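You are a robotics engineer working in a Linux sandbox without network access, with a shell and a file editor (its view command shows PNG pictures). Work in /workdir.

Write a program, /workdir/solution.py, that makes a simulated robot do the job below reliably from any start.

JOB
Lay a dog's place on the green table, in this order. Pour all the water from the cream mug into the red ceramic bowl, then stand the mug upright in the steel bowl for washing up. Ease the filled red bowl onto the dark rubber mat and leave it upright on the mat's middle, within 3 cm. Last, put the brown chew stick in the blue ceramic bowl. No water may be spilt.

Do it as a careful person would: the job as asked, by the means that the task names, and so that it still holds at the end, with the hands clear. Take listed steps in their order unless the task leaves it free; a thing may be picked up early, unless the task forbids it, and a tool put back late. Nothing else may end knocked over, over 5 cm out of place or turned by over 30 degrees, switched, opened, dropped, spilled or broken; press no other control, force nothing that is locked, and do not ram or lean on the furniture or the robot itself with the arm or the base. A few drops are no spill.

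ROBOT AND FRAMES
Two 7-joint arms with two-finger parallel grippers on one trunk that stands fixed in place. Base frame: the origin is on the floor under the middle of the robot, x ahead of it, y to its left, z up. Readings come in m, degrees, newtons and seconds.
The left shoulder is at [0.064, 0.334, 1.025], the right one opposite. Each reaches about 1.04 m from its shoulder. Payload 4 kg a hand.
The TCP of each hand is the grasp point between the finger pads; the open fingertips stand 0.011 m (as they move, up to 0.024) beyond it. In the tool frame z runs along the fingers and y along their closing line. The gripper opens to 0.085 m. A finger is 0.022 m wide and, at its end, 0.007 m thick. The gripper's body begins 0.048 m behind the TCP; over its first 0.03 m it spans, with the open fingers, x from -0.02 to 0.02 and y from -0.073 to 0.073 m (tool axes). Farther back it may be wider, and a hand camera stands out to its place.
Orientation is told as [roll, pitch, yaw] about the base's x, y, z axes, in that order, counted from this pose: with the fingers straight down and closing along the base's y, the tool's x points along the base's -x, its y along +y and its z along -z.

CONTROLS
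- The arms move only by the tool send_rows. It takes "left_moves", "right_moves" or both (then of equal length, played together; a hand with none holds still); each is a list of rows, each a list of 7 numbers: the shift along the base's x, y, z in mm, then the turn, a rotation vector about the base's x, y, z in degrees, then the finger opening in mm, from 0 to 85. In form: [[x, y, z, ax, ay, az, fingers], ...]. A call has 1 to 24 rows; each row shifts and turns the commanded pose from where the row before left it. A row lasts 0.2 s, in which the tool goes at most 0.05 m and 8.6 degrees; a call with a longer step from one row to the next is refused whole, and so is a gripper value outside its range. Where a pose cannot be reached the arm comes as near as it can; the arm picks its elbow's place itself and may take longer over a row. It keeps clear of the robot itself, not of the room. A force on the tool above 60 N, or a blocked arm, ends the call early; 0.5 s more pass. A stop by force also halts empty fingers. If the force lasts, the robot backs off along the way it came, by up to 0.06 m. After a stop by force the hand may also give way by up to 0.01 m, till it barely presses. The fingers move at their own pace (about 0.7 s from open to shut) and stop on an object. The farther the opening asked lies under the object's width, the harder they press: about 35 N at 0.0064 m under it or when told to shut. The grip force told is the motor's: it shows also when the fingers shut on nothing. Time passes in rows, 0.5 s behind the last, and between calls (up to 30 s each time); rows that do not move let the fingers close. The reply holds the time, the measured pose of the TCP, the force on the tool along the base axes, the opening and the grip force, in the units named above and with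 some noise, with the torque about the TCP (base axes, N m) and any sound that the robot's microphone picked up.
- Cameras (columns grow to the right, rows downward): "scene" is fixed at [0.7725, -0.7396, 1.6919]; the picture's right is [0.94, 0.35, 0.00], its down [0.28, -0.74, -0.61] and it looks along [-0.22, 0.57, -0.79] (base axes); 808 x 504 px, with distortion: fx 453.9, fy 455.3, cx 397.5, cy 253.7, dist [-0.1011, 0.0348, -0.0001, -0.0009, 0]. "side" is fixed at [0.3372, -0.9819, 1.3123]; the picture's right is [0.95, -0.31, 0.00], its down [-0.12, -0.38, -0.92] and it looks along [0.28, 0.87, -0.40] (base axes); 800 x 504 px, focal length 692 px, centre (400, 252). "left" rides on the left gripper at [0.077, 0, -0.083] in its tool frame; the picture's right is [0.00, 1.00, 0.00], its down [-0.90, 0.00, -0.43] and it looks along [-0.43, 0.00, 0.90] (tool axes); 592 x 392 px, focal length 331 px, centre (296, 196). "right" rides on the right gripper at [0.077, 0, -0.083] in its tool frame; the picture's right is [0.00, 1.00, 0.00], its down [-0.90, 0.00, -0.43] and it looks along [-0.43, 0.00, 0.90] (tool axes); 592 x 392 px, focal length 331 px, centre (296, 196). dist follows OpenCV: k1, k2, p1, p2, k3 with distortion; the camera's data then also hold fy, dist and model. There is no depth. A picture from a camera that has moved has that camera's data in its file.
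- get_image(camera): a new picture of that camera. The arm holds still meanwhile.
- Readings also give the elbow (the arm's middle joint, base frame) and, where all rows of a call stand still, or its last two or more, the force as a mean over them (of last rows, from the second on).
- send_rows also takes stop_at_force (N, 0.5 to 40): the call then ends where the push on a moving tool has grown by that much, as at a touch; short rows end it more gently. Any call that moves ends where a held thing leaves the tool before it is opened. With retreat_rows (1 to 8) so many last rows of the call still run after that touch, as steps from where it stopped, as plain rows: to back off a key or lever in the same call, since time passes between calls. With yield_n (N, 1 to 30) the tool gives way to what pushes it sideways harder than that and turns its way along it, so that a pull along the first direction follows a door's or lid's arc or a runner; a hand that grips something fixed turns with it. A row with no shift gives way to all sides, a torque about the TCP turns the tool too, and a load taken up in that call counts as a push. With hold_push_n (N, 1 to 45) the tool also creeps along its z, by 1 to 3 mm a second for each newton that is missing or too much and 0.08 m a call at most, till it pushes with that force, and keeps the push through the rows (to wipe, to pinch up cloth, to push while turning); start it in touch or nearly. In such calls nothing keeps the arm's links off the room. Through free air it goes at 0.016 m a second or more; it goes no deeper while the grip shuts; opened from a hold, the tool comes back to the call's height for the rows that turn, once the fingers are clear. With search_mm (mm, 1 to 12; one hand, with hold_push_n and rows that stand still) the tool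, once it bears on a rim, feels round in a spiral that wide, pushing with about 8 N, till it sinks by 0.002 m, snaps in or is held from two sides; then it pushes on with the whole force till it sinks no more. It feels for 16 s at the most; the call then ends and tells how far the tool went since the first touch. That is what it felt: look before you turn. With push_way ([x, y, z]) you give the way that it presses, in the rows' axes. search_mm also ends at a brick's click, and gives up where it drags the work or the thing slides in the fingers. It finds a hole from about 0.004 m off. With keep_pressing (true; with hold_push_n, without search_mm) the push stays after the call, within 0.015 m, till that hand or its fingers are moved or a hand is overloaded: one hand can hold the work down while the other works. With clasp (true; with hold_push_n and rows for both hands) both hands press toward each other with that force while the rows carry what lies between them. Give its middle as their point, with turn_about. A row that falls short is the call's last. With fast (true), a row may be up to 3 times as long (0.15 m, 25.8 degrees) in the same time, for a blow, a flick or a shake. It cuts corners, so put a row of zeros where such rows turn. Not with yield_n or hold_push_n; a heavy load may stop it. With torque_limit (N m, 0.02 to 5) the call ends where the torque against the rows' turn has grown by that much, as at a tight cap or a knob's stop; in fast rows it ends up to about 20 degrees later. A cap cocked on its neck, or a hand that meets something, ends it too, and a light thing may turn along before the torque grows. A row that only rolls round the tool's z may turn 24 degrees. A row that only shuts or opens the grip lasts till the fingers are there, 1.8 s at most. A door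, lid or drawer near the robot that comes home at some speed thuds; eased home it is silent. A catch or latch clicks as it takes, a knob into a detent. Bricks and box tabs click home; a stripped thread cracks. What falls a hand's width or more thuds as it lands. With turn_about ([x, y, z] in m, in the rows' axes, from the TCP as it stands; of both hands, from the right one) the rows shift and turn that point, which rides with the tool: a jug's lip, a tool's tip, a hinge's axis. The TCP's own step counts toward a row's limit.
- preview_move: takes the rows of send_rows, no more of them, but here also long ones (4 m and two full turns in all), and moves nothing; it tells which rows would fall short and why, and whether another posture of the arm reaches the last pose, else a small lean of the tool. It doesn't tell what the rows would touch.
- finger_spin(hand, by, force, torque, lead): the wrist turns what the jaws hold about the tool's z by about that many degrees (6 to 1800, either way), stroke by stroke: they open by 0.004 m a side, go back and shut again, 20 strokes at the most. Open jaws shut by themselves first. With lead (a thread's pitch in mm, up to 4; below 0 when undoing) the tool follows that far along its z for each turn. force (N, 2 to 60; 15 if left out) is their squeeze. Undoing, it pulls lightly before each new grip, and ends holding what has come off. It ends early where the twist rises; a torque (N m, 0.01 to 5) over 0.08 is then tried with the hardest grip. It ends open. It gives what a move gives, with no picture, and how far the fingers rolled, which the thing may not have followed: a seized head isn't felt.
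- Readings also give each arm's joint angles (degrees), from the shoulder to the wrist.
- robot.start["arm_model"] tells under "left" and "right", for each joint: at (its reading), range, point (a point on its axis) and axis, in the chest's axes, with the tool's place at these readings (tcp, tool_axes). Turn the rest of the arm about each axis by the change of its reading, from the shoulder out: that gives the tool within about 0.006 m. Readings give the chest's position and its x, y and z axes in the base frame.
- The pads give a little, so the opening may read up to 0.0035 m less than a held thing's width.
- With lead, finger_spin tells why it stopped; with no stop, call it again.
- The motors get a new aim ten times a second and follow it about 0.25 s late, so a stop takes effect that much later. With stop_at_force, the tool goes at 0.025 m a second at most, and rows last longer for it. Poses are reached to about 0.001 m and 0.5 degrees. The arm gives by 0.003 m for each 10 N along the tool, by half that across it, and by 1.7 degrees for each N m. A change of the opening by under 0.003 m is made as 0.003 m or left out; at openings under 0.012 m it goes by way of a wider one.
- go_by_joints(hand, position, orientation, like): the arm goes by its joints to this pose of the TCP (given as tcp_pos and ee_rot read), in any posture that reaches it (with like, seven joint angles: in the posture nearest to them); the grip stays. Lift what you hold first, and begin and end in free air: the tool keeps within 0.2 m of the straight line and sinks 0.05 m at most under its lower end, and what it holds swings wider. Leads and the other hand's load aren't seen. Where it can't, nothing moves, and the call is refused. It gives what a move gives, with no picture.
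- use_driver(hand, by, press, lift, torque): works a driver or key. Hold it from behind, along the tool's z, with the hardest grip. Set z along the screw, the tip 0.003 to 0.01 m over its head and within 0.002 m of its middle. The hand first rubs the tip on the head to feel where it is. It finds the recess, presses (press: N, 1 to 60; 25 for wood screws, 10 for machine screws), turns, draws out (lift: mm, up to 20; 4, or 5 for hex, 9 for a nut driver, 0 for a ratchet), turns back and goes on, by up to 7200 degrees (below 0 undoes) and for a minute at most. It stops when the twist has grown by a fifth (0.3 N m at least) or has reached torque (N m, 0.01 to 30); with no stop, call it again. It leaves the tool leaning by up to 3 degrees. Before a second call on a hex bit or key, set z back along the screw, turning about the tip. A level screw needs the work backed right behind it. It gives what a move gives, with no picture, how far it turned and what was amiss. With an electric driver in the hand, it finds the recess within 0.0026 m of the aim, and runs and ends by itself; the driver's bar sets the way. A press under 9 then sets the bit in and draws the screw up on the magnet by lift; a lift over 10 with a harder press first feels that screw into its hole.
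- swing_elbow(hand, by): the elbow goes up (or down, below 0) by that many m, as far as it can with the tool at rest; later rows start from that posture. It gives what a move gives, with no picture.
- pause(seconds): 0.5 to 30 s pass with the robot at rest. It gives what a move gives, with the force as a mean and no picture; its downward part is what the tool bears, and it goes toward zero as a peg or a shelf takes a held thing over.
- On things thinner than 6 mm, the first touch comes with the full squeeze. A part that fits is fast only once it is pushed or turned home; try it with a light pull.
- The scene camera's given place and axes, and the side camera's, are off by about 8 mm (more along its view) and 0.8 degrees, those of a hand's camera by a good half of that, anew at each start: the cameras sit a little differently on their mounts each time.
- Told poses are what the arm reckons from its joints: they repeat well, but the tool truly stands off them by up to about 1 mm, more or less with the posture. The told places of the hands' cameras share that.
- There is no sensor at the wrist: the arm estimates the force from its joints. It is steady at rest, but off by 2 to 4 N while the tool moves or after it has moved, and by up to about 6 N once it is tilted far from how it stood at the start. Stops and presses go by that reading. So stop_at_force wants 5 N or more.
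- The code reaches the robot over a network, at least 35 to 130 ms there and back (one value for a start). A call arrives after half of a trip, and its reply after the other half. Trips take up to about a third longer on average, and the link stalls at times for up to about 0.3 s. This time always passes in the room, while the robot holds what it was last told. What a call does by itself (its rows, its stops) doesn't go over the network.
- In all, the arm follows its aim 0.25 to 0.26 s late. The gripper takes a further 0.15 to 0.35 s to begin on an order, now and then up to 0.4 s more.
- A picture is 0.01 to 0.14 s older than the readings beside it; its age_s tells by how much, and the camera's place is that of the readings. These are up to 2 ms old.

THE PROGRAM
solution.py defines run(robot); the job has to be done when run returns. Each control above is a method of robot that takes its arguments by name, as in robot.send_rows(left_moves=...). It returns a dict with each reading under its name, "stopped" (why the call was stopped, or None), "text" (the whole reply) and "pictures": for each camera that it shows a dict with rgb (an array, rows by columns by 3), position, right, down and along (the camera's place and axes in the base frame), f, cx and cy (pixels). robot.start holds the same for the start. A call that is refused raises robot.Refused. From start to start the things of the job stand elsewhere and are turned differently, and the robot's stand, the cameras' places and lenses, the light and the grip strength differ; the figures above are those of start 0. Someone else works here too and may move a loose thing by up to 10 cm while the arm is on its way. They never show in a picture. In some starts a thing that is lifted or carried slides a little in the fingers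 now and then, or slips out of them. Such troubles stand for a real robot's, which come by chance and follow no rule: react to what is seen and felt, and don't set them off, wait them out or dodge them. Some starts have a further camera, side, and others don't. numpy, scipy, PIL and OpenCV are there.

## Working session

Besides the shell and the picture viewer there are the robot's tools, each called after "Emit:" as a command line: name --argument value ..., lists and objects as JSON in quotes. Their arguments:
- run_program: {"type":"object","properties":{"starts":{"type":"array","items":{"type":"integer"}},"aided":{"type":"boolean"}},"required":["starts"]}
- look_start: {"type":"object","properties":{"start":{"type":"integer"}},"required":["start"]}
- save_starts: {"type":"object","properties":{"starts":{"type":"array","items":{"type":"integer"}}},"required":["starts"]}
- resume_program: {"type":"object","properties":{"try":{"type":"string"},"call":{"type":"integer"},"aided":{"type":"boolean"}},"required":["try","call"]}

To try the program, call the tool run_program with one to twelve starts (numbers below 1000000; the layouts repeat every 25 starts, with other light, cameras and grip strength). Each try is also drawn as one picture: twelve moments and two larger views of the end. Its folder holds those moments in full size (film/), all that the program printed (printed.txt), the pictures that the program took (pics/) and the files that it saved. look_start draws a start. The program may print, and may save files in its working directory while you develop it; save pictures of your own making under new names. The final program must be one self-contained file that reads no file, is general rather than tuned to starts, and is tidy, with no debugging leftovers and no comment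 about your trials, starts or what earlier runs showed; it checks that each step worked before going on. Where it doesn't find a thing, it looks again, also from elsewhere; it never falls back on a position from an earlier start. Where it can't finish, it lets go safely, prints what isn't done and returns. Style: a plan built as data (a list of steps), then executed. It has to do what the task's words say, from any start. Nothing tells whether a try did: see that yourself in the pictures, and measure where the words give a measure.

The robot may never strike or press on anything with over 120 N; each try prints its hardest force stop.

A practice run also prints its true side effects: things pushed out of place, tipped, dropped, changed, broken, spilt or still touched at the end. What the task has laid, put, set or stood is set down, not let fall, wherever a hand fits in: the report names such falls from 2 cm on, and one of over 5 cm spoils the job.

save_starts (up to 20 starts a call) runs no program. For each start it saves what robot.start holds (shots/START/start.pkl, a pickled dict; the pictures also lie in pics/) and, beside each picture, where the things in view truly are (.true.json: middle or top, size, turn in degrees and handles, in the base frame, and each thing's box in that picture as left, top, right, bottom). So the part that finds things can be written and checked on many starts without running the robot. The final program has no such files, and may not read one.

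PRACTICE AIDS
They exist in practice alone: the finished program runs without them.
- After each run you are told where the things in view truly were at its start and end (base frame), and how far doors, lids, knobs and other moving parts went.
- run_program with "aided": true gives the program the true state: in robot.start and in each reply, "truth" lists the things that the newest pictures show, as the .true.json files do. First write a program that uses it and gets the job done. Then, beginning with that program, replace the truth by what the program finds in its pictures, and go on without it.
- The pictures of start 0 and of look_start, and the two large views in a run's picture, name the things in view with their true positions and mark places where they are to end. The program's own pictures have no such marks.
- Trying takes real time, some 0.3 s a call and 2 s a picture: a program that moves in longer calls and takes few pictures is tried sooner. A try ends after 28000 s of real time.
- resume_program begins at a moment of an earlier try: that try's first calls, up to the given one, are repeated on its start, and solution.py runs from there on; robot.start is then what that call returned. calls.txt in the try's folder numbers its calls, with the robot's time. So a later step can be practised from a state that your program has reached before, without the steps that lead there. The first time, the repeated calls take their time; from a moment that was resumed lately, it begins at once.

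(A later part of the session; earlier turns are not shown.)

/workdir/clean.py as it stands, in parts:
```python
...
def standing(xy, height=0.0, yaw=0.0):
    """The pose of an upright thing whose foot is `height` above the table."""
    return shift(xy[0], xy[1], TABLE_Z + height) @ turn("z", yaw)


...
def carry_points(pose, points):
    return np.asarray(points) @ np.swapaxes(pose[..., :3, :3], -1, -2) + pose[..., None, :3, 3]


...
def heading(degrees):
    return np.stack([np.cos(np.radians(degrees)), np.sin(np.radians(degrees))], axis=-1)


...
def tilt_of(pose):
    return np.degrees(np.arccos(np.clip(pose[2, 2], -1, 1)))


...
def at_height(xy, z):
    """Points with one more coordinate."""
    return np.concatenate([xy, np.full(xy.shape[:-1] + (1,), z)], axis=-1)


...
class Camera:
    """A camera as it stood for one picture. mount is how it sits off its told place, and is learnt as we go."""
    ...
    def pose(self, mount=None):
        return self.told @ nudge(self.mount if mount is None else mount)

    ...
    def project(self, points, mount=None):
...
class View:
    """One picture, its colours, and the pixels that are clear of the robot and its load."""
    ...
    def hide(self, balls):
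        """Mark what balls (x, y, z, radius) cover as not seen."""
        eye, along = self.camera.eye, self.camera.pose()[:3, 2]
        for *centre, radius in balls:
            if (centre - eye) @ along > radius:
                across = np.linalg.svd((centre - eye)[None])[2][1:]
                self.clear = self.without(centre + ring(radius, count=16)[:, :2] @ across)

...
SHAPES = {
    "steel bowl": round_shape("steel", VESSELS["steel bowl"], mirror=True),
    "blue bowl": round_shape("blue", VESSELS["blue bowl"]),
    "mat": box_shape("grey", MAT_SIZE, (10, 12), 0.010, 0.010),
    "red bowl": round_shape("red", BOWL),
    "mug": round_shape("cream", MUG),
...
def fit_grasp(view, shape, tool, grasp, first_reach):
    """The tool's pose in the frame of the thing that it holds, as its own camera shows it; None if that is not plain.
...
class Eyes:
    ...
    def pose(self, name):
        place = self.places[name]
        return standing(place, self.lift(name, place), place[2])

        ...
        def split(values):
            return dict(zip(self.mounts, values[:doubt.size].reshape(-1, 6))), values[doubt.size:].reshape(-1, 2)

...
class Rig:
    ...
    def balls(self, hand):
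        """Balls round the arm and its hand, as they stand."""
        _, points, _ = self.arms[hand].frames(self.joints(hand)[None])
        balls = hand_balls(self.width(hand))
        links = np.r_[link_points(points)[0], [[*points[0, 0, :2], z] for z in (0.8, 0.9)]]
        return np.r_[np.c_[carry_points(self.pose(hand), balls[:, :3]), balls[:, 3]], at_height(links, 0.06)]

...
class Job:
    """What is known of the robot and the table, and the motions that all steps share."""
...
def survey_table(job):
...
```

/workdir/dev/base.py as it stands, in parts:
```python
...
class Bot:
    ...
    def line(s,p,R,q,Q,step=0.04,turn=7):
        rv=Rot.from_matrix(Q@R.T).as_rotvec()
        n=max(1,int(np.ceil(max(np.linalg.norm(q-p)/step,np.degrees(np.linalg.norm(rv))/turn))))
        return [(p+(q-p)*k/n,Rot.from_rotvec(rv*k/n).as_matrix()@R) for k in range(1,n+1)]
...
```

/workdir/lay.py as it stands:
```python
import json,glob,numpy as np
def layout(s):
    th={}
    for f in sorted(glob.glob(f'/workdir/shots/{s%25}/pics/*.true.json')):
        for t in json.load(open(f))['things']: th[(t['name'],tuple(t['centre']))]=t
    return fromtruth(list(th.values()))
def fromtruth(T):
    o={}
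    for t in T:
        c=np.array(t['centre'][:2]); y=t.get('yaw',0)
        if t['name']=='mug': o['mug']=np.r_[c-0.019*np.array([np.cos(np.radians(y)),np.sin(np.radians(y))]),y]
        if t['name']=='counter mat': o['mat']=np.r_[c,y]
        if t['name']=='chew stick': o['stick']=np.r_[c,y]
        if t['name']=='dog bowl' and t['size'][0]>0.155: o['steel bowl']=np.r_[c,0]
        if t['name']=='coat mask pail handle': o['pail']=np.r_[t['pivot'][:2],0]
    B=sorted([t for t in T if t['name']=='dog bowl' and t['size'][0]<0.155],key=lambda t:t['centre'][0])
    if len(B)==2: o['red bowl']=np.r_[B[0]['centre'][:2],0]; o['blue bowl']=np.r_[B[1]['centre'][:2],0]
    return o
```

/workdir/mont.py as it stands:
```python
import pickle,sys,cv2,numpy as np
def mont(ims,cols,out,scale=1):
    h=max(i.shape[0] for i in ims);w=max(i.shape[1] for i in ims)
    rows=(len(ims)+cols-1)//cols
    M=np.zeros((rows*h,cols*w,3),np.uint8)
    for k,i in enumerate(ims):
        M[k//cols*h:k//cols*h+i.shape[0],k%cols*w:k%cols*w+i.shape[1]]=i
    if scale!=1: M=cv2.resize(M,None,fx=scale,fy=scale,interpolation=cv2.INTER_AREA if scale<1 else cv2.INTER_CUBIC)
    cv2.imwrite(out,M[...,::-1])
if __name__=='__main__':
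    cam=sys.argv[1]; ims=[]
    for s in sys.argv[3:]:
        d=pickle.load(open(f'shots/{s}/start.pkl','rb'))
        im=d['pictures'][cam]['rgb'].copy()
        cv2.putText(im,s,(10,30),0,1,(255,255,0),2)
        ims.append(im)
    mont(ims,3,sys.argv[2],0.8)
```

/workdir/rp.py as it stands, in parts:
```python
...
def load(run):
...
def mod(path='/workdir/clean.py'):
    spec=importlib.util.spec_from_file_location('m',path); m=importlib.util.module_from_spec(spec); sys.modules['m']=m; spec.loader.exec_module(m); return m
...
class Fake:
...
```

View /workdir/runs/018_start32/film.png

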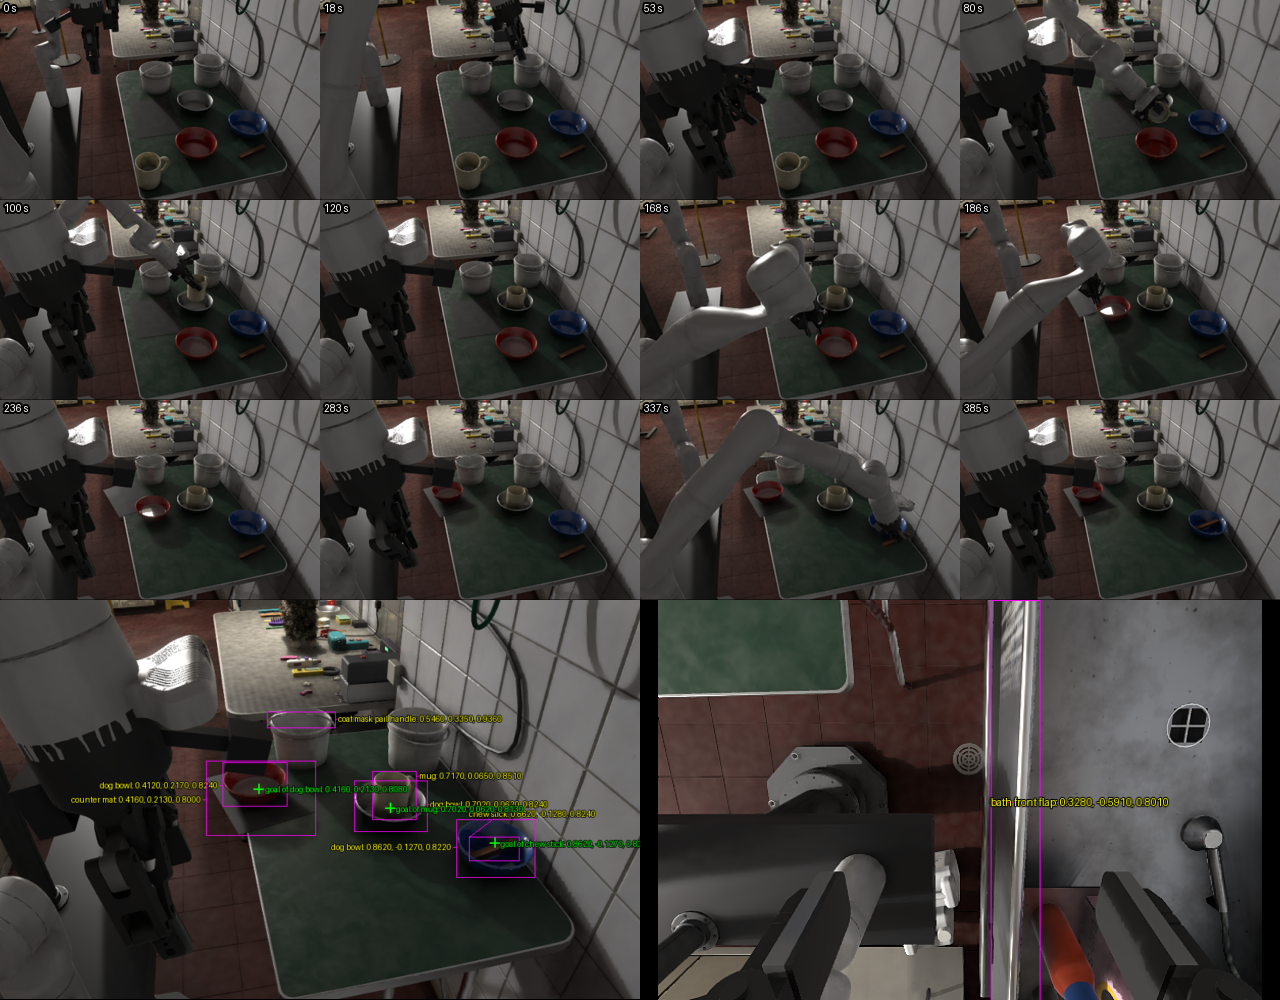

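```bash
cd /workdir && cat tr.py im.py rp.py dev/devwrap.py; python3 tr.py 18_32 76 96 "red bowl"; python3 tr.py 18_33 77 96 "red bowl"
```

```text
from rp import *
import os
# usage: tr.py dir first last [thing]
L=load(sys.argv[1]); a,b=int(sys.argv[2]),int(sys.argv[3]); nm=sys.argv[4] if len(sys.argv)>4 else None
hand=None
for i in range(a,min(b+1,len(L))):
    n,k,r=L[i]
    if 'refused' in r: print(i,n,'REFUSED',r['refused'][:150]); continue
    if n=='get_image':
        T=[t for t in r.get('truth',[]) if nm and nm in t['name']]
        print(i,'img',k['camera'],[(t['centre'],t.get('yaw'),t.get('tilt'),t.get('foot_top_z')) for t in T]); continue
    hand='left' if 'left_moves' in k else 'right' if 'right_moves' in k else k.get('hand',hand) or 'right'
    rows=k.get(hand+'_moves')
    print(i,n[:4],hand[0],len(rows) if rows else '', 'ask %.0f'%rows[-1][6] if rows else '', 't%.0f'%r['t'],r[hand+'_tcp_pos'],r[hand+'_ee_rot'],'F',r[hand+'_wrist_force'],'w',r[hand+'_opening'],'g',r[hand+'_gripper_force'],(r['stopped'] or '')[:30],*[v for kk,v in r.items() if 'sound' in kk])
# usage: im.py cols scale run:call ...
from rp import *
from mont import mont
ims=[]; cache={}
for a in sys.argv[3:]:
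    run,cs=a.split(':'); L=cache.setdefault(run,None) or load(run); cache[run]=L
    for c in cs.split(','):
        if '-' in c: lo,hi=map(int,c.split('-')); idx=[i for i in range(lo,min(hi+1,len(L))) if L[i][2].get('pictures')]
        else: idx=[int(c)]
        for i in idx:
            for cam,p in un(L[i][2])['pictures'].items():
                im=p['rgb'].copy()
                if im.shape[1]>600: im=cv2.resize(im,(592,int(im.shape[0]*592/im.shape[1])),interpolation=cv2.INTER_AREA)
                cv2.putText(im,f'{run}:{i} {cam}',(5,18),0,0.6,(255,255,0),2); ims.append(im)
mont(ims,int(sys.argv[1]),'/workdir/v/a.png',float(sys.argv[2]))
"""offline replay helpers"""
import pickle,glob,cv2,numpy as np,importlib.util,sys
from lay import fromtruth
def load(run):
    run=str(run)
    if '_' in run and 'start' not in run: a,b=run.split('_'); run=f'{int(a):03d}_start{b}'
    d=glob.glob(f'/workdir/runs/{int(run):03d}_*')[0] if run.isdigit() else '/workdir/runs/'+run
    f=open(d+'/log.pkl','rb'); L=[]
    while True:
        try: e=pickle.load(f)
        except Exception: return L
        if isinstance(e,list): return e
        L.append(e)
def un(rep):
    r={k:v for k,v in rep.items() if k!='truth'}
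    r['pictures']={c:{**{k:v for k,v in p.items() if k!='png'},'rgb':cv2.imdecode(p['png'],1)} for c,p in rep.get('pictures',{}).items()}
    return r
def mod(path='/workdir/clean.py'):
    spec=importlib.util.spec_from_file_location('m',path); m=importlib.util.module_from_spec(spec); sys.modules['m']=m; spec.loader.exec_module(m); return m
class End(BaseException): pass
class Fake:
    class Refused(Exception): pass
    def __init__(s,log,stop=None,hook=None): s.log=log; s.i=0; s.start=un(log[0][2]); s.stop=stop or len(log)-1; s.hook=hook
    def __getattr__(s,name):
        def f(**kw):
            if s.hook: s.hook(s.i)
            if s.i>=s.stop: raise End('end of log')
            s.i+=1; n,k,r=s.log[s.i]
            if n!=name or k.get('camera')!=kw.get('camera'): raise End(f'mismatch at {s.i}: {n} {k.get("camera")} vs {name} {kw.get("camera")}')
            if 'refused' in r: raise s.Refused(r['refused'])
            return un(r)
        return f
def things(rep):
    t=rep.get('truth'); 
    if t is None: return []
    return t


# ==== development wrapper: logs every call ====
_real_run = run
def run(robot):
    import pickle, time, traceback, builtins, resource, os
    out = open('log.pkl', 'wb'); n = [0]
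    def put(entry): pickle.dump(entry, out); out.flush(); n[0] += 1
    def strip(rep):
        r = dict(rep)
        r['pictures'] = {c: {**{k: v for k, v in p.items() if k != 'rgb'}, 'png': cv2.imencode('.png', p['rgb'])[1]} for c, p in rep.get('pictures', {}).items()}
        return r
    class Proxy:
        Refused = robot.Refused
        start = {k: v for k, v in robot.start.items() if k != 'truth'}
        def __getattr__(s, name):
            def f(**kw):
                try: rep = getattr(robot, name)(**kw)
                except robot.Refused as e:
                    put((name, kw, {'refused': str(e)})); print('  refused %s: %s' % (name, str(e)[:60])); raise
                put((name, kw, strip(rep)))
                if rep.get("stopped") and "as much as was asked" not in rep["stopped"]: print('  stop: %s' % rep['stopped'][:150])
                for k, v in rep.items():
                    if 'sound' in k or 'hear' in k: print('  %s: %s' % (k, v))
                return {k: v for k, v in rep.items() if k != 'truth'}
            return f
    put(('start', {}, strip(robot.start)))
    def pr(*a):
        t = ' '.join(map(str, a))
        builtins.print('[%d]' % (n[0] - 1), t if t.startswith(('  ', 'giv', 'not')) else t[:5], end='\n' if t.startswith(('  ', 'giv', 'not')) else ' ', flush=True)
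    globals()['print'] = pr
    _lal = Job.look_at_load
    def lal(job):
        g = job.hold.grasp; v = _lal(job)
        if job.hold.grasp is not g:
            p = Path([g, job.hold.grasp]); pr('  slide %s %.1f mm %.1f deg' % (job.hold.name, np.linalg.norm(p.shifts) * 1000, np.degrees(np.linalg.norm(p.turns))))
        return v
    Job.look_at_load = lal
    if 'dev_hooks' in globals(): dev_hooks()
    t0 = time.time()
    try: _real_run(Proxy())
    except Exception: builtins.print(traceback.format_exc()[-1500:])
    finally:
        builtins.print('real %.0f s, cpu %.0f s, %d MB' % (time.time() - t0, time.process_time(), resource.getrusage(0).ru_maxrss // 1024))
76 img right []
77 send r 6 ask 30 t172 [0.5509, -0.1623, 0.8455] [-16.4, 0.0, 70.0] F [-0.8, -1.1, 0.2] w 0.0296 g 0.1 
78 img right []
79 send r 1 ask 0 t174 [0.551, -0.1624, 0.846] [-16.2, 0.3, 70.1] F [0.7, -1.4, 1.3] w 0.0029 g 31.1 
80 send r 8 ask 0 t176 [0.5507, -0.1611, 0.8587] [-16.7, 0.0, 70.0] F [-0.9, 0.4, -4.4] w 0.0029 g 30.7 
81 img right []
82 send r 16 ask 0 t180 [0.5009, -0.0461, 0.8599] [-15.9, 0.7, 69.1] F [1.6, -4.8, 4.7] w 0.0036 g 31.0 
83 img right []
84 img scene []
85 send r 11 ask 0 t183 [0.4713, 0.0266, 0.8594] [-15.4, 4.4, 69.5] F [0.0, -3.1, 2.9] w 0.0029 g 30.6 
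86 img right []
87 img scene []
88 img side []
89 send r 11 ask 0 t186 [0.44, 0.0924, 0.8641] [-13.6, 3.5, 69.5] F [1.7, -2.3, -0.1] w 0.0029 g 30.8 
90 img right []
91 img scene []
92 img side []
93 send r 11 ask 0 t189 [0.4379, 0.0929, 0.8614] [-14.2, 2.3, 69.4] F [0.0, -2.3, 1.6] w 0.0029 g 30.7 stopped in row 7 (right hand):
94 send r 1 ask 30 t190 [0.4391, 0.0927, 0.8616] [-13.8, 2.9, 69.9] F [0.4, -0.9, 1.4] w 0.03 g 0.0 
95 send r 12 ask 30 t193 [0.4182, 0.1061, 0.9589] [-13.8, 2.9, 69.9] F [-0.4, -0.4, -0.7] w 0.03 g 0.0 
96 send r 8 ask 30 t195 [0.4177, 0.106, 1.0894] [-13.8, 2.9, 69.8] F [-0.6, -0.7, 1.2] w 0.03 g 0.1 
77 img left []
78 send l 6 ask 30 t161 [0.4743, -0.1357, 0.8461] [-16.3, -0.3, 109.6] F [0.0, -0.6, 2.3] w 0.0294 g 0.1 
79 img left []
80 send l 1 ask 0 t163 [0.4743, -0.1353, 0.8459] [-16.1, -0.5, 109.6] F [1.2, 0.4, 2.2] w 0.0029 g 40.4 
81 send l 8 ask 0 t165 [0.4738, -0.1358, 0.8583] [-16.1, -0.2, 109.6] F [-0.4, 0.5, -4.5] w 0.0029 g 40.8 
82 img left []
83 send l 16 ask 0 t169 [0.4206, -0.021, 0.8603] [-15.1, 0.9, 109.0] F [0.9, -3.0, 2.2] w 0.0029 g 40.0 
84 img left []
85 img scene []
86 img side []
87 send l 17 ask 0 t173 [0.363, 0.1044, 0.863] [-15.1, 4.6, 110.5] F [1.7, -3.5, 2.1] w 0.0029 g 40.2 
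88 img left []
89 send l 10 ask 0 t175 [0.3636, 0.1028, 0.8617] [-14.6, 3.1, 110.3] F [1.1, -1.2, 1.9] w 0.0029 g 40.9 stopped in row 6 (left hand): 
90 send l 1 ask 30 t176 [0.3634, 0.104, 0.8613] [-14.1, 3.2, 110.8] F [0.6, -0.1, 0.6] w 0.0301 g 0.1 
91 send l 12 ask 30 t179 [0.3384, 0.1001, 0.9585] [-14.1, 3.3, 110.7] F [0.4, -0.2, 0.2] w 0.0301 g 0.1 
92 send l 8 ask 30 t182 [0.3387, 0.1003, 1.0898] [-14.1, 3.3, 110.7] F [-0.7, -0.3, -0.2] w 0.0301 g 0.0 
93 go_b l   t185 [0.2999, 0.5196, 1.2203] [0.3, 10.0, -179.9] F [0.3, -0.2, 1.6] w 0.0301 g 0.0 
94 send l 1 ask 85 t187 [0.2999, 0.5194, 1.2204] [0.2, 9.9, -179.9] F [0.3, -0.2, 1.7] w 0.0848 g 0.1 
95 img scene []
96 img side []
```

```bash
cd /workdir && python3 im.py 3 0.75 18_32:78,81,83,84,86,87 18_33:79,82,84,85,86,88
```

```text
(no output)
```

View /workdir/v/a.png

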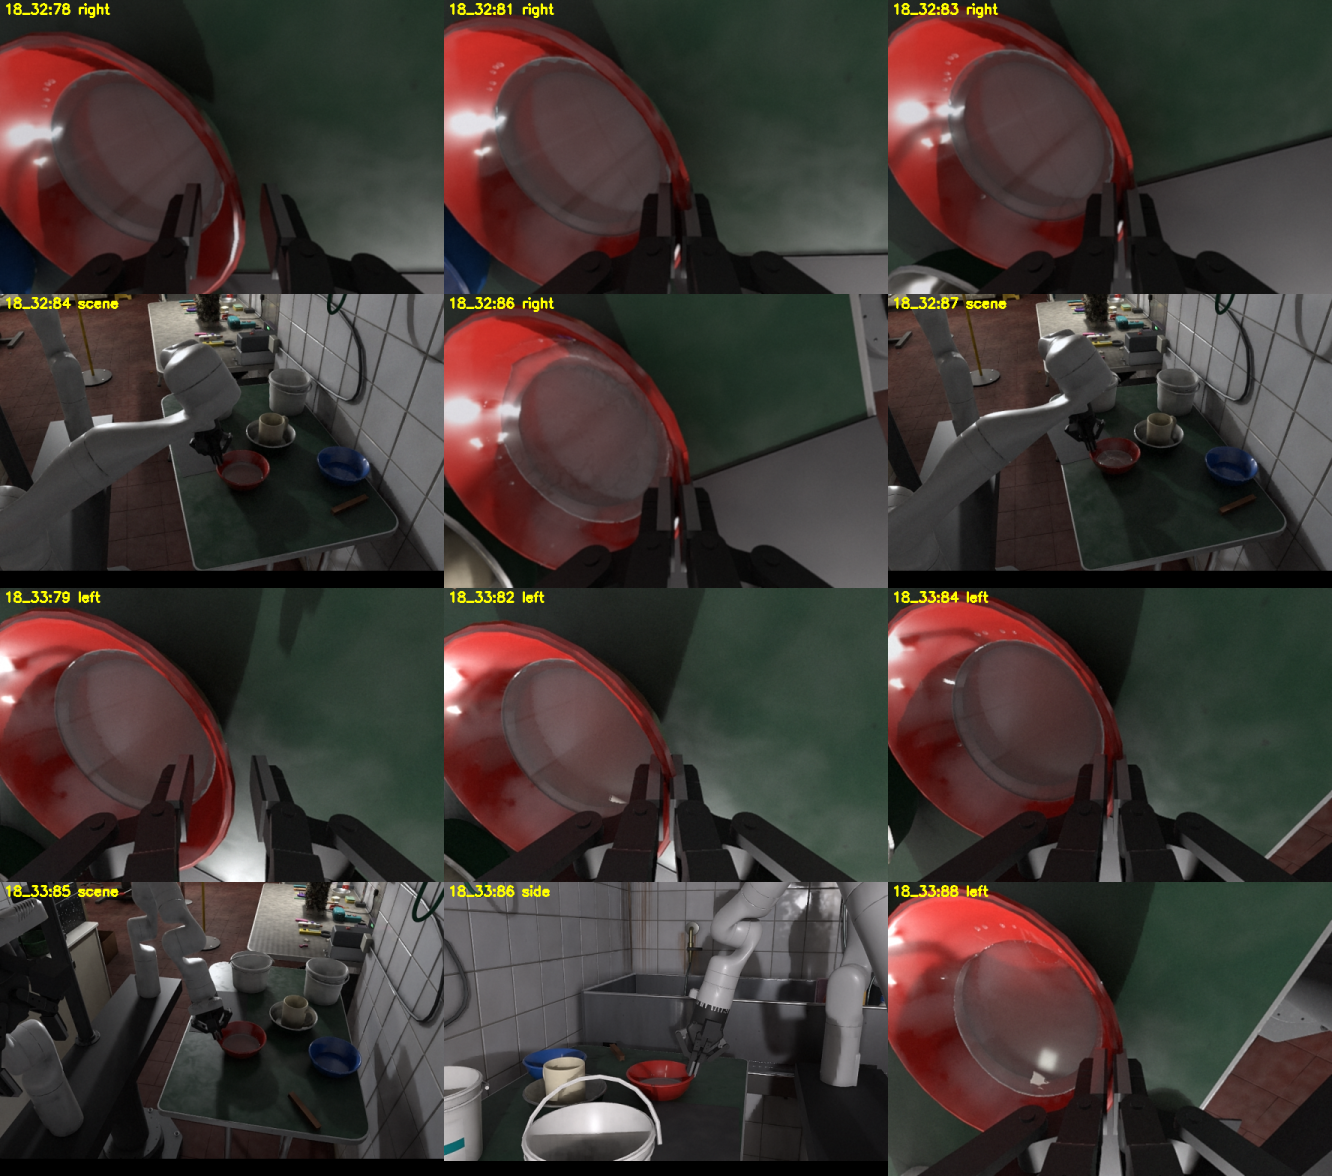

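```bash
cd /workdir && cat ev2.py; cat > tb.py <<'E'
from rp import *
import sys
for tag in sys.argv[1:]:
    L=load(tag); print(tag)
    for i,(n,k,r) in enumerate(L):
        if n!='get_image' or 'truth' not in r: continue
        for hand in('left','right'):
            if r[hand+'_opening']<0.012:
                T=[t for t in r['truth'] if 'bowl' in t['name'] and np.linalg.norm(np.array(t['centre'])-r[hand+'_tcp_pos'])<0.1]
                M=[t for t in r['truth'] if 'mat' in t['name']]
                print(i,k['camera'],r[hand+'_tcp_pos'],r[hand+'_ee_rot'],r[hand+'_wrist_force'],[{kk:v for kk,v in t.items() if kk in('centre','tilt','foot_top_z')} for t in T],[t['centre'] for t in M])
E
python3 tb.py 18_32 18_33 18_31 18_38 18_28
```

```text
from rp import *
import traceback
def run(tag, what='sh'):
    L=load(tag); m=mod(); F=Fake(L)
    def truth():
        T={}
        for n,k,r in L[:F.i+1]:
            if r.get('pictures') and r.get('truth'): T.update(fromtruth(r['truth']))
        return T
    def raw(name):
        r=L[F.i][2]; key={'mug':'mug','stick':'stick','red bowl':'bowl'}[name]
        return [t for t in r.get('truth',[]) if key in t['name']]
    osv=m.Eyes.survey
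    def sv(self,views):
        miss=osv(self,views); T=truth()
        if 's' in what: print(F.i,'SURVEY',' '.join('%s %s'%(n[:5],np.round((p[:2]-T[n][:2])*1000,1).tolist()+([round(m.wrap(p[2]-T[n][2],360 if n=='mug' else 180))] if 'bowl' not in n else [])) for n,p in self.places.items() if n in T),miss)
        return miss
    m.Eyes.survey=sv
    ol=m.Job.look_at_load
    def lal(job):
        g0=job.hold.grasp; v=ol(job); name=job.hold.name
        if 'h' in what:
            c={'mug':[0.0185,0,0.047],'stick':[0,0,0.008],'red bowl':[0,0,0.0225]}[name]
            est=(job.held_pose()@[*c,1])[:3]; first=(job.rig.pose(job.hold.hand)@np.linalg.inv(job.hold.first_grasp)@[*c,1])[:3]
            R=raw(name)
            if R:
                t=min(R,key=lambda t:np.linalg.norm(est-t['centre']))
                print('  ',F.i,name,'est',np.round((est-t['centre'])*1000,1),'first',np.round((first-t['centre'])*1000,1),'tilt %.1f true %s'%(m.tilt_of(job.held_pose()),t.get('tilt')),'*' if job.hold.grasp is not g0 else '')
        return v
    m.Job.look_at_load=lal
    m.print=lambda *a: None
    try: m.run(F)
    except End as e: print(e)
    except Exception: traceback.print_exc(limit=-2)
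if __name__=='__main__':
    for tag in sys.argv[2:]:
        print('==',tag); run(tag,sys.argv[1])
18_32Traceback (most recent call last):
  File "/workdir/tb.py", line 8, in <module>
    if r[hand+'_opening']<0.012:
       ~^^^^^^^^^^^^^^^^^
KeyError: 'left_opening'
```

```bash
cd /workdir && cat > tb.py <<'E'
from rp import *
import sys
for tag in sys.argv[1:]:
    L=load(tag); print(tag); S={}
    for i,(n,k,r) in enumerate(L):
        S.update(r)
        if n!='get_image' or 'truth' not in r: continue
        for hand in('left','right'):
            if S[hand+'_opening']<0.012:
                T=[t for t in r['truth'] if 'bowl' in t['name'] and np.linalg.norm(np.array(t['centre'])-S[hand+'_tcp_pos'])<0.1]
                M=[t for t in r['truth'] if 'mat' in t['name']]
                print(i,k['camera'],S[hand+'_tcp_pos'],S[hand+'_ee_rot'],S[hand+'_wrist_force'],[[v for kk,v in t.items() if kk in('centre','tilt','foot_top_z')] for t in T],[t['centre'] for t in M])
E
python3 tb.py 18_32 18_33 18_31 18_38 18_28; python3 ev2.py h 18_32 18_33 | grep -v "mug\|stick"
```

```text
18_32
81 right [0.5507, -0.1611, 0.8587] [-16.7, 0.0, 70.0] [-0.9, 0.4, -4.4] [[[0.617, -0.191, 0.835], 1, [0.811, 0.859]]] [[0.51, 0.044, 0.801]]
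83 right [0.5009, -0.0461, 0.8599] [-15.9, 0.7, 69.1] [1.6, -4.8, 4.7] [[[0.569, -0.081, 0.823], 1, [0.799, 0.847]]] [[0.48, 0.096, 0.8]]
84 scene [0.5009, -0.0461, 0.8599] [-15.9, 0.7, 69.1] [1.6, -4.8, 4.7] [[[0.569, -0.081, 0.823], 1, [0.799, 0.847]]] [[0.48, 0.096, 0.8]]
86 right [0.4713, 0.0266, 0.8594] [-15.4, 4.4, 69.5] [0.0, -3.1, 2.9] [[[0.539, -0.008, 0.825], 2, [0.798, 0.851]]] [[0.448, 0.163, 0.8]]
87 scene [0.4713, 0.0266, 0.8594] [-15.4, 4.4, 69.5] [0.0, -3.1, 2.9] [[[0.539, -0.008, 0.825], 2, [0.798, 0.851]]] [[0.448, 0.163, 0.8]]
88 side [0.4713, 0.0266, 0.8594] [-15.4, 4.4, 69.5] [0.0, -3.1, 2.9] [[[0.539, -0.008, 0.825], 2, [0.798, 0.851]]] [[0.448, 0.163, 0.8]]
90 right [0.44, 0.0924, 0.8641] [-13.6, 3.5, 69.5] [1.7, -2.3, -0.1] [[[0.506, 0.059, 0.826], 2, [0.799, 0.852]]] [[0.416, 0.213, 0.796]]
91 scene [0.44, 0.0924, 0.8641] [-13.6, 3.5, 69.5] [1.7, -2.3, -0.1] [[[0.506, 0.059, 0.826], 2, [0.799, 0.852]]] [[0.416, 0.213, 0.796]]
92 side [0.44, 0.0924, 0.8641] [-13.6, 3.5, 69.5] [1.7, -2.3, -0.1] [[[0.506, 0.06, 0.826], 2, [0.799, 0.852]]] [[0.416, 0.213, 0.796]]
127 right [0.5401, -0.0048, 0.8583] [-16.0, 0.0, -151.6] [1.1, 1.2, -5.1] [[[0.509, 0.061, 0.834], 1, [0.81, 0.858]]] [[0.416, 0.213, 0.797]]
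129 right [0.4911, 0.0722, 0.8562] [-16.1, 1.3, -151.6] [2.6, 0.8, -4.1] [[[0.46, 0.138, 0.832], 1, [0.807, 0.856]]] [[0.416, 0.213, 0.797]]
130 scene [0.4911, 0.0722, 0.8562] [-16.1, 1.3, -151.6] [2.6, 0.8, -4.1] [[[0.46, 0.138, 0.832], 1, [0.807, 0.856]]] [[0.416, 0.213, 0.797]]
132 right [0.4431, 0.1507, 0.8565] [-16.1, 1.2, -151.5] [1.3, -0.4, -4.6] [[[0.413, 0.217, 0.832], 1, [0.807, 0.856]]] [[0.416, 0.213, 0.797]]
18_33
82 left [0.4738, -0.1358, 0.8583] [-16.1, -0.2, 109.6] [-0.4, 0.5, -4.5] [[[0.539, -0.106, 0.834], 0, [0.811, 0.858]]] [[0.432, 0.12, 0.801]]
84 left [0.4206, -0.021, 0.8603] [-15.1, 0.9, 109.0] [0.9, -3.0, 2.2] [[[0.493, -0.001, 0.823], 1, [0.799, 0.848]]] [[0.398, 0.177, 0.801]]
85 scene [0.4206, -0.021, 0.8603] [-15.1, 0.9, 109.0] [0.9, -3.0, 2.2] [[[0.493, -0.001, 0.823], 1, [0.799, 0.848]]] [[0.398, 0.177, 0.801]]
86 side [0.4206, -0.021, 0.8603] [-15.1, 0.9, 109.0] [0.9, -3.0, 2.2] [[[0.493, -0.001, 0.823], 1, [0.799, 0.848]]] [[0.398, 0.177, 0.8]]
88 left [0.363, 0.1044, 0.863] [-15.1, 4.6, 110.5] [1.7, -3.5, 2.1] [[[0.436, 0.124, 0.827], 5, [0.796, 0.857]]] [[0.334, 0.279, 0.767]]
135 left [0.4243, 0.05, 0.8578] [-16.4, 0.3, 170.5] [0.2, 0.1, -3.6] [[[0.436, 0.121, 0.834], 0, [0.811, 0.857]]] [[0.334, 0.279, 0.767]]
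137 left [0.3666, 0.1315, 0.8589] [-16.3, 0.2, 170.5] [0.8, -1.5, -3.9] [[[0.378, 0.202, 0.835], 0, [0.812, 0.858]]] [[0.334, 0.279, 0.767]]
138 scene [0.3666, 0.1315, 0.8589] [-16.3, 0.2, 170.5] [0.8, -1.5, -3.9] [[[0.378, 0.202, 0.835], 0, [0.812, 0.858]]] [[0.334, 0.279, 0.767]]
139 side [0.3666, 0.1315, 0.8589] [-16.3, 0.2, 170.5] [0.8, -1.5, -3.9] [[[0.378, 0.202, 0.835], 0, [0.812, 0.858]]] [[0.334, 0.279, 0.767]]
141 left [0.309, 0.2123, 0.8594] [-16.1, 0.1, 170.5] [0.6, -1.1, -3.5] [[[0.32, 0.283, 0.835], 0, [0.812, 0.858]]] [[0.334, 0.279, 0.767]]
142 scene [0.309, 0.2123, 0.8594] [-16.1, 0.1, 170.5] [0.6, -1.1, -3.5] [[[0.321, 0.283, 0.835], 0, [0.812, 0.858]]] [[0.334, 0.279, 0.767]]
143 side [0.309, 0.2123, 0.8594] [-16.1, 0.1, 170.5] [0.6, -1.1, -3.5] [[[0.321, 0.283, 0.835], 0, [0.812, 0.858]]] [[0.334, 0.279, 0.767]]
18_31
118 right [0.6586, -0.2452, 0.8577] [-16.2, 0.0, 169.7] [-0.4, 1.1, -4.7] [[[0.665, -0.174, 0.834], 1, [0.81, 0.858]]] [[0.56, 0.054, 0.801]]
120 right [0.6049, -0.1312, 0.8563] [-16.2, -0.1, 169.7] [0.5, 0.6, -4.1] [[[0.611, -0.06, 0.833], 1, [0.809, 0.857]]] [[0.56, 0.054, 0.801]]
121 scene [0.6049, -0.1312, 0.8563] [-16.2, -0.1, 169.7] [0.5, 0.6, -4.1] [[[0.612, -0.061, 0.833], 1, [0.809, 0.857]]] [[0.56, 0.054, 0.801]]
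123 right [0.552, -0.0151, 0.8566] [-16.1, -0.1, 169.7] [-1.1, -0.5, -4.4] [[[0.558, 0.055, 0.833], 1, [0.809, 0.857]]] [[0.56, 0.054, 0.801]]
18_38
81 right [0.5232, -0.1119, 0.8581] [-16.4, 0.0, 49.8] [-1.8, -0.3, -6.5] [[[0.58, -0.156, 0.833], 0, [0.81, 0.857]]] [[0.468, 0.07, 0.801]]
83 right [0.4692, 0.0016, 0.8598] [-16.2, 0.4, 49.9] [-1.1, -1.0, -6.0] [[[0.526, -0.042, 0.835], 1, [0.81, 0.859]]] [[0.468, 0.07, 0.801]]
84 scene [0.4692, 0.0016, 0.8598] [-16.2, 0.4, 49.9] [-1.1, -1.0, -6.0] [[[0.526, -0.042, 0.835], 1, [0.811, 0.859]]] [[0.468, 0.07, 0.801]]
86 right [0.4125, 0.1133, 0.8584] [-16.2, 0.4, 49.7] [-0.4, -2.1, -3.4] [[[0.471, 0.068, 0.826], 1, [0.8, 0.851]]] [[0.468, 0.07, 0.801]]
18_28
81 right [0.658, -0.2713, 0.8577] [16.3, 0.2, -10.0] [0.9, -0.2, -5.1] [[[0.664, -0.2, 0.835], 0, [0.812, 0.858]]] [[0.56, 0.029, 0.801]]
83 right [0.6074, -0.1562, 0.8568] [16.2, 0.6, -9.8] [0.8, -1.3, -4.1] [[[0.613, -0.084, 0.834], 0, [0.811, 0.857]]] [[0.56, 0.029, 0.801]]
84 scene [0.6074, -0.1562, 0.8568] [16.2, 0.6, -9.8] [0.8, -1.3, -4.1] [[[0.613, -0.084, 0.834], 0, [0.811, 0.857]]] [[0.56, 0.029, 0.801]]
85 side [0.6074, -0.1562, 0.8568] [16.2, 0.6, -9.8] [0.8, -1.3, -4.1] [[[0.613, -0.084, 0.834], 0, [0.81, 0.857]]] [[0.56, 0.029, 0.801]]
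87 right [0.5553, -0.0417, 0.8564] [15.8, 0.9, -9.9] [0.7, -0.6, -5.4] [[[0.561, 0.03, 0.833], 1, [0.809, 0.857]]] [[0.56, 0.029, 0.801]]
88 scene [0.5553, -0.0417, 0.8564] [15.8, 0.9, -9.9] [0.7, -0.6, -5.4] [[[0.561, 0.03, 0.833], 1, [0.809, 0.857]]] [[0.56, 0.029, 0.801]]
== 18_32
   81 red bowl est [-3.3 -1.4  2.5] first [1.5 5.9 0.8] tilt 1.8 true 1 *
   83 red bowl est [-6.8  1.  10.6] first [-1.   9.7 13. ] tilt 4.0 true 1 *
   86 red bowl est [-5.1 -1.3  4.4] first [-1.2  8.4  9.9] tilt 2.0 true 2 *
   90 red bowl est [-4.2 -1.8  5.7] first [-0.2  7.8 11.4] tilt 0.8 true 2 
   127 red bowl est [ 2.5 -2.7  2.4] first [-1.8 -2.9 -0.3] tilt 1.4 true 1 *
   129 red bowl est [ 2.9 -2.4  2.5] first [-1.3 -2.6 -0.3] tilt 0.3 true 1 
   132 red bowl est [ 1.8 -3.   2.8] first [-2.5 -3.1  0. ] tilt 0.3 true 1 
== 18_33
   82 red bowl est [ 1.1 -1.9  0.4] first [ 2.8 -5.3  0.9] tilt 1.8 true 0 *
   84 red bowl est [-3.3 -2.6  8.6] first [-4.4  3.2 12.6] tilt 3.9 true 1 *
   88 red bowl est [-1.7 -3.8  2.5] first [-5.1  3.9 11.4] tilt 3.8 true 5 *
   135 red bowl est [ 1.4 -0.1  0.1] first [ 1.4 -0.1  0.1] tilt 0.3 true 0 
   137 red bowl est [1.7 0.4 0. ] first [1.7 0.4 0. ] tilt 0.2 true 0 
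   141 red bowl est [2.  0.1 0.3] first [2.  0.1 0.3] tilt 0.2 true 0 
```

```bash
cd /workdir && cat lay.py | head -30; ls runs | sed 's/_start/ /' | awk '{a[$1]=a[$1]" "$2} END{for(k in a) print k, a[k]}' | sort; cat > fz.py <<'E'
from rp import *
import sys,os
for d in sorted(glob.glob('runs/01[3-9]_*')+glob.glob('runs/02*')):
    if not os.path.exists(d+'/log.pkl'): continue
    L=load(d.split('/')[1]); S={}; out=[]
    for i,(n,k,r) in enumerate(L):
        S.update(r)
        if n=='send_rows' and 'refused' not in r:
            hand='left' if 'left_moves' in k else 'right'
            if S[hand+'_opening']<0.011:
                out.append('%.1f%s'%(S[hand+'_wrist_force'][2],'s' if r['stopped'] else ''))
    if out: print(d[5:],' '.join(out))
E
python3 fz.py
```

```text
import json,glob,numpy as np
def layout(s):
    th={}
    for f in sorted(glob.glob(f'/workdir/shots/{s%25}/pics/*.true.json')):
        for t in json.load(open(f))['things']: th[(t['name'],tuple(t['centre']))]=t
    return fromtruth(list(th.values()))
def fromtruth(T):
    o={}
    for t in T:
        c=np.array(t['centre'][:2]); y=t.get('yaw',0)
        if t['name']=='mug': o['mug']=np.r_[c-0.019*np.array([np.cos(np.radians(y)),np.sin(np.radians(y))]),y]
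        if t['name']=='counter mat': o['mat']=np.r_[c,y]
        if t['name']=='chew stick': o['stick']=np.r_[c,y]
        if t['name']=='dog bowl' and t['size'][0]>0.155: o['steel bowl']=np.r_[c,0]
        if t['name']=='coat mask pail handle': o['pail']=np.r_[t['pivot'][:2],0]
    B=sorted([t for t in T if t['name']=='dog bowl' and t['size'][0]<0.155],key=lambda t:t['centre'][0])
    if len(B)==2: o['red bowl']=np.r_[B[0]['centre'][:2],0]; o['blue bowl']=np.r_[B[1]['centre'][:2],0]
    return o
002  0
003  0
004  0
005  1
006  1 2
007  1
008  1
009  1
010  1
011  1
012  0 3 4 5 6 7 8 9
013  5 6
014  0 3 5 7
015  1 10 11 2 8 9
016  12 13 14 15 16 17 18 19
017  25 26 27 30 37 38 42 43 44
018  28 29 31 32 33 34 35 36 38 4
013_start6 -0.2 -4.9 -3.5 -4.7 -2.3s
014_start0 1.3 -4.7 -5.1 -6.0 -3.4s
014_start3 2.0 -5.8 -5.9 -4.5 -2.0s
014_start5 -1.1 -5.5 -5.9 -5.3 -2.7s
014_start7 -0.4 -4.6 -5.5 -5.5 -3.2s
015_start1 0.7 -3.5 -3.9 -4.4 -2.3s
015_start10 1.0 -5.4 -3.6 -5.5 -1.4s
015_start11 2.8 -3.4 -3.7 -4.8 -3.7 -3.2 -0.9s
015_start2 -0.2 -4.2 -5.2 -5.1 -2.8s
015_start8 0.2 -4.9 -5.4 -4.3 -1.5s
015_start9 -0.6 -6.3 -5.4 -5.5 -5.9 -2.2s 0.1 -5.9 -5.3 -5.0 -3.4s
016_start12 0.9 -3.5 -4.5 -2.9 -0.6s
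016_start13 0.7 -4.6 -4.7 -4.1 -2.0s
016_start14 2.4 -4.7 -4.2 -4.0 -1.6s
016_start15 -0.1 -6.0 -4.0 -4.4 -1.7s
016_start16 -1.7 -8.8 -6.9 -7.3 -3.8s
016_start17 2.2 -5.5 -3.7 -2.6 -5.3 -5.2 -2.3 2.3 -5.6 -3.3 -4.6 -0.5s
016_start18 0.1 -5.2 -4.7 -3.8 -4.3 -4.4 -2.9s
016_start19 0.2 -5.5 -5.0 -4.4 -1.1s
018_start28 1.4 -5.1 -4.1 -5.4 -0.7s
018_start29 1.3 -4.0 -3.8 -3.4 -2.0s
018_start31 2.2 -4.7 -4.1 -4.4 -0.8s
018_start32 1.3 -4.4 4.7 2.9 -0.1 1.6s 0.3 -5.1 -4.1 -4.6 -3.7s
018_start33 2.2 -4.5 2.2 2.1 1.9s 3.7 -3.6 -3.9 -3.5 -1.1s
018_start34 -0.2 -5.6 -4.9 -5.0 -1.9s
018_start35 0.9 -6.3 -6.0 -3.8 -2.8s
018_start36 -1.2 -5.4 -5.8 -3.7 -5.0 -5.0 -1.7s
018_start38 1.1 -6.5 -6.0 -3.4 -2.8s
018_start4 -0.6 -6.0 -4.2 -5.2 -2.9s
```

```bash
cd /workdir && cat > mkbowl.py <<'E'
from rp import *
import os,pickle,sys
from multiprocessing import Pool
def one(d):
    L=load(d.split('/')[1]); m=mod(); m.print=lambda *a: None
    F=Fake(L); job=m.Job(F)
    try: m.survey_table(job)
    except BaseException as e: return d,None
    S={}; out=[]; last={}; grip=None; asked={}
    for i,(n,k,r) in enumerate(L):
        if 'refused' in r: continue
        S.update(r)
        if r.get('truth'):
            for t in r['truth']:
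                if t['name']=='dog bowl' and t['size'][0]<0.155: last[round(t['centre'][0]*5),round(t['centre'][1]*5)]=t
        job.rig.state.update({kk:v for kk,v in r.items() if kk not in('pictures','truth')})
        for hand in('left','right'):
            if n=='get_image' and k['camera']==hand and i>20:
                w=S[hand+'_opening']; tool=job.rig.pose(hand)
                for name,ok,key in(('red bowl',w<0.011,'bowl'),('mug',0.07<w<0.0825,'mug')):
                    T=[t for t in r.get('truth',[]) if key in t['name'] and np.linalg.norm(np.array(t['centre'])-tool[:3,3])<0.1 and (key=='mug' or t['size'][0]<0.155)]
                    if ok and T: out.append(dict(i=i,name=name,hand=hand,tool=tool,pic=r['pictures'][hand],balls=[job.rig.balls(h) for h in m.HANDS],truth=T[0],before=before))
                if w>0.0835 or 0.027<w<0.031: before=dict(i=i,tool=tool,truth=r.get('truth'),pic=r['pictures'][hand],balls=[job.rig.balls(h) for h in m.HANDS])
    return d,dict(frames=out,mounts=job.eyes.mounts,whites=job.eyes.whites,places=job.eyes.places)
D=[d for d in sorted(glob.glob('runs/01[3-9]_*')+glob.glob('runs/02*')) if os.path.exists(d+'/log.pkl')]
with Pool(4) as p: R=dict(p.map(one,D))
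print({k[5:]:(v and len(v['frames'])) for k,v in R.items()})
pickle.dump({k[5:]:v for k,v in R.items() if v},open('v/held.pkl','wb'))
E
nproc; OMP_NUM_THREADS=1 python3 mkbowl.py
```

```text
2
{'013_start5': 16, '013_start6': 18, '014_start0': 18, '014_start3': 18, '014_start5': 18, '014_start7': 18, '015_start1': 19, '015_start10': 18, '015_start11': 21, '015_start2': 19, '015_start8': 19, '015_start9': 24, '016_start12': 19, '016_start13': 19, '016_start14': 18, '016_start15': 21, '016_start16': 18, '016_start17': 24, '016_start18': 21, '016_start19': 19, '017_start25': 11, '017_start26': 12, '017_start27': 12, '017_start30': 11, '017_start37': 12, '017_start38': 11, '017_start42': 12, '017_start43': 12, '017_start44': 12, '018_start28': 13, '018_start29': 14, '018_start31': 16, '018_start32': 17, '018_start33': 16, '018_start34': 14, '018_start35': 13, '018_start36': 16, '018_start38': 13, '018_start4': 14}
```

```bash
cd /workdir && cat > evb.py <<'E'
from rp import *
import pickle,sys
m=mod()
R=pickle.load(open('v/held.pkl','rb'))
def view(run,f,hand):
    p={**f['pic'],'rgb':cv2.imdecode(f['pic']['png'],1)}
    v=m.View(m.Camera(hand,p,run['mounts'][hand]),p['rgb'],run['whites'][hand])
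    for b in f['balls']: v.hide(b)
    return v
def seqs(name):
    for tag,run in R.items():
        groups={}
        for f in run['frames']:
            if f['name']==name: groups.setdefault(f['before']['i'],[]).append(f)
        for g in groups.values():
            b=g[0]['before']; key='bowl' if 'bowl' in name else 'mug'
            T=[t for t in b['truth'] if key in t['name']]
            if not T: continue
            t=min(T,key=lambda t:np.linalg.norm(np.array(t['centre'])-b['tool'][:3,3]))
            if np.linalg.norm(np.array(t['centre'])-b['tool'][:3,3])>0.1: continue
            xy=np.array(t['centre'][:2])-(0.019*m.heading(t['yaw']) if key=='mug' else 0)
            thing=m.standing(xy,t['centre'][2]-(0.047 if key=='mug' else 0.0225)-0.8,t['yaw'])
            yield tag,run,g,np.linalg.inv(thing)@b['tool']
def evaluate(name,track,verbose=True):
    c={'mug':[0.0185,0,0.047],'red bowl':[0,0,0.0225]}[name]; E=[]
    for tag,run,g,g0 in seqs(name):
        grasp=g0; line=[]
        for f in g:
            v=view(run,f,f['hand']); new=track(v,f,grasp,g0,run)
            ok=new is not None; grasp=new if ok else grasp
            pose=f['tool']@np.linalg.inv(grasp); p0=f['tool']@np.linalg.inv(g0)
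            e=((pose@[*c,1])[:3]-f['truth']['centre'])*1000; e0=((p0@[*c,1])[:3]-f['truth']['centre'])*1000
            E.append([*e,m.tilt_of(pose)-f['truth'].get('tilt',0),ok,np.linalg.norm(e0)])
            line.append('%s%.0f/%.0f xy%.0f t%.0f/%s'%('' if ok else '!',e0[2]-e[2],e0[2],np.hypot(*e[:2]),m.tilt_of(pose),f['truth'].get('tilt')))
        if verbose: print(tag,' | '.join(line))
    E=np.array(E); print('rms',np.sqrt((E[:,:4]**2).mean(0)).round(2),'max',np.abs(E[:,:4]).max(0).round(1),'mean',E[:,:4].mean(0).round(2),'ok',E[:,4].mean().round(2))
def current(name):
    def track(v,f,grasp,g0,run):
        fits=(m.fit_grasp(v,m.SHAPES[name],f['tool'],grasp,r) for r in (0.005,0.018))
        return next((x for x in fits if x is not None),None)
    return track
if __name__=='__main__': evaluate(sys.argv[1],current(sys.argv[1]))
E
python3 evb.py "red bowl"
```

```text
013_start6 -2/-1 xy3 t1/1 | -2/-1 xy3 t2/1 | -3/-1 xy4 t3/2
014_start0 -2/-1 xy3 t0/1 | -2/-1 xy4 t0/1 | -2/-0 xy3 t0/1
014_start3 1/-0 xy4 t0/1 | 1/-1 xy1 t0/1 | 0/-0 xy2 t1/1
014_start5 -2/-2 xy1 t1/0 | -3/-1 xy1 t1/0 | 3/5 xy1 t1/1
014_start7 -1/1 xy4 t1/1 | -1/0 xy5 t0/0 | -1/0 xy5 t0/1
015_start1 -1/-1 xy3 t1/1 | -2/-0 xy3 t0/1 | -2/0 xy4 t0/1
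015_start10 -5/-0 xy3 t1/0 | -5/-0 xy3 t1/2 | -5/0 xy3 t1/1
015_start11 -2/0 xy3 t1/1 | -2/0 xy2 t0/1 | -2/-0 xy2 t1/1 | -2/0 xy2 t1/0 | -2/-0 xy3 t1/1
015_start2 -0/1 xy2 t1/1 | -1/1 xy2 t1/1 | -0/1 xy2 t1/1
015_start8 1/-0 xy1 t1/1 | -0/-1 xy2 t2/0 | -1/-2 xy2 t2/1
015_start9 -1/0 xy1 t3/0 | 0/-0 xy1 t2/0 | -0/-0 xy1 t2/0 | -2/-1 xy4 t2/0
015_start9 -0/1 xy2 t3/0 | 0/0 xy2 t2/0 | 0/0 xy2 t2/1
016_start12 -2/-0 xy2 t1/0 | -3/1 xy2 t0/1 | -3/1 xy3 t0/1
016_start13 -3/-0 xy4 t1/1 | -4/-1 xy6 t0/1 | -4/-1 xy5 t1/1
016_start14 -1/-0 xy2 t1/0 | -2/-0 xy3 t0/1 | -2/-0 xy3 t0/1
016_start15 -1/0 xy5 t1/0 | -1/0 xy5 t0/1 | 2/4 xy5 t0/1
016_start16 -0/-0 xy2 t2/0 | -1/-1 xy4 t0/1 | -1/0 xy3 t1/1
016_start17 3/1 xy2 t2/1 | 8/6 xy2 t2/4 | 16/14 xy2 t2/1 | 21/19 xy1 t3/5 | 27/23 xy2 t4/7
016_start17 -1/0 xy1 t1/0 | -1/0 xy2 t0/1 | -1/0 xy2 t0/1
016_start18 -0/2 xy3 t1/2 | -1/2 xy2 t1/1 | -0/2 xy3 t0/1 | -0/1 xy2 t0/1 | 5/7 xy3 t2/3
016_start19 -3/-0 xy1 t1/1 | -5/-0 xy2 t0/1 | -5/-0 xy2 t0/1
018_start28 -3/-1 xy2 t1/0 | -4/-1 xy4 t0/0 | -4/-1 xy3 t0/1
018_start29 -2/-0 xy4 t1/0 | -2/1 xy5 t0/1 | -2/1 xy5 t0/1
018_start31 2/0 xy3 t2/1 | 2/-0 xy3 t2/1 | 1/0 xy4 t1/1
018_start32 1/1 xy3 t3/1 | 3/13 xy6 t5/1 | 6/10 xy6 t2/2 | 8/11 xy5 t1/2
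018_start32 2/2 xy1 t3/1 | 2/2 xy1 t2/1 | 3/2 xy1 t3/1
018_start33 -1/-0 xy2 t2/0 | 9/12 xy4 t1/1 | 8/10 xy5 t4/5
018_start33 3/-0 xy2 t4/0 | 2/-0 xy2 t4/0 | -1/-0 xy4 t1/0
018_start34 2/1 xy3 t2/1 | 1/1 xy3 t1/1 | -1/2 xy4 t0/1
018_start35 -2/0 xy2 t1/0 | -3/0 xy2 t1/0 | -3/-0 xy2 t1/1
018_start36 0/0 xy2 t1/1 | -1/-0 xy3 t0/1 | -1/0 xy3 t0/1 | -0/-1 xy2 t0/1 | -1/0 xy3 t1/1
018_start38 4/0 xy3 t2/0 | 1/-0 xy1 t0/1 | 8/7 xy3 t1/1
018_start4 1/-0 xy3 t1/1 | -0/-0 xy4 t1/0 | -0/0 xy4 t1/0
rms [2.42 1.88 2.27 1.23] max [6.3 4.3 9.8 3.9] mean [-1.1  -0.35  1.1   0.23] ok 1.0
```

```bash
cd /workdir && cat > vb.py <<'E'
from evb import *
from mont import mont
name=sys.argv[1]; ims=[]
for tag,run,g,g0 in seqs(name):
    if tag not in sys.argv[2:]: continue
    grasp=g0; tr=current(name)
    for f in g:
        v=view(run,f,f['hand']); new=tr(v,f,grasp,g0,run); grasp=grasp if new is None else new
        im=np.ascontiguousarray((v.rgb*(0.6+0.4*v.clear[...,None])).astype(np.uint8)[...,::1]); sh=m.SHAPES[name]
        for gg,col in((g0,(0,255,255)),(grasp,(255,255,0))):
            P=v.camera.project(m.carry_points(f['tool']@np.linalg.inv(gg),m.at_height(sh.top,sh.height)))
            for p in P: cv2.circle(im,tuple(np.round(p).astype(int)),2,col,-1)
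        cv2.putText(im,f"{tag}:{f['i']} t{f['truth'].get('tilt')}",(5,380),0,0.6,(255,255,0),2); ims.append(im)
mont(ims[:9],3,'/workdir/v/a.png',0.85)
E
python3 vb.py "red bowl" 018_start32 016_start19
```

```text
(no output)
```

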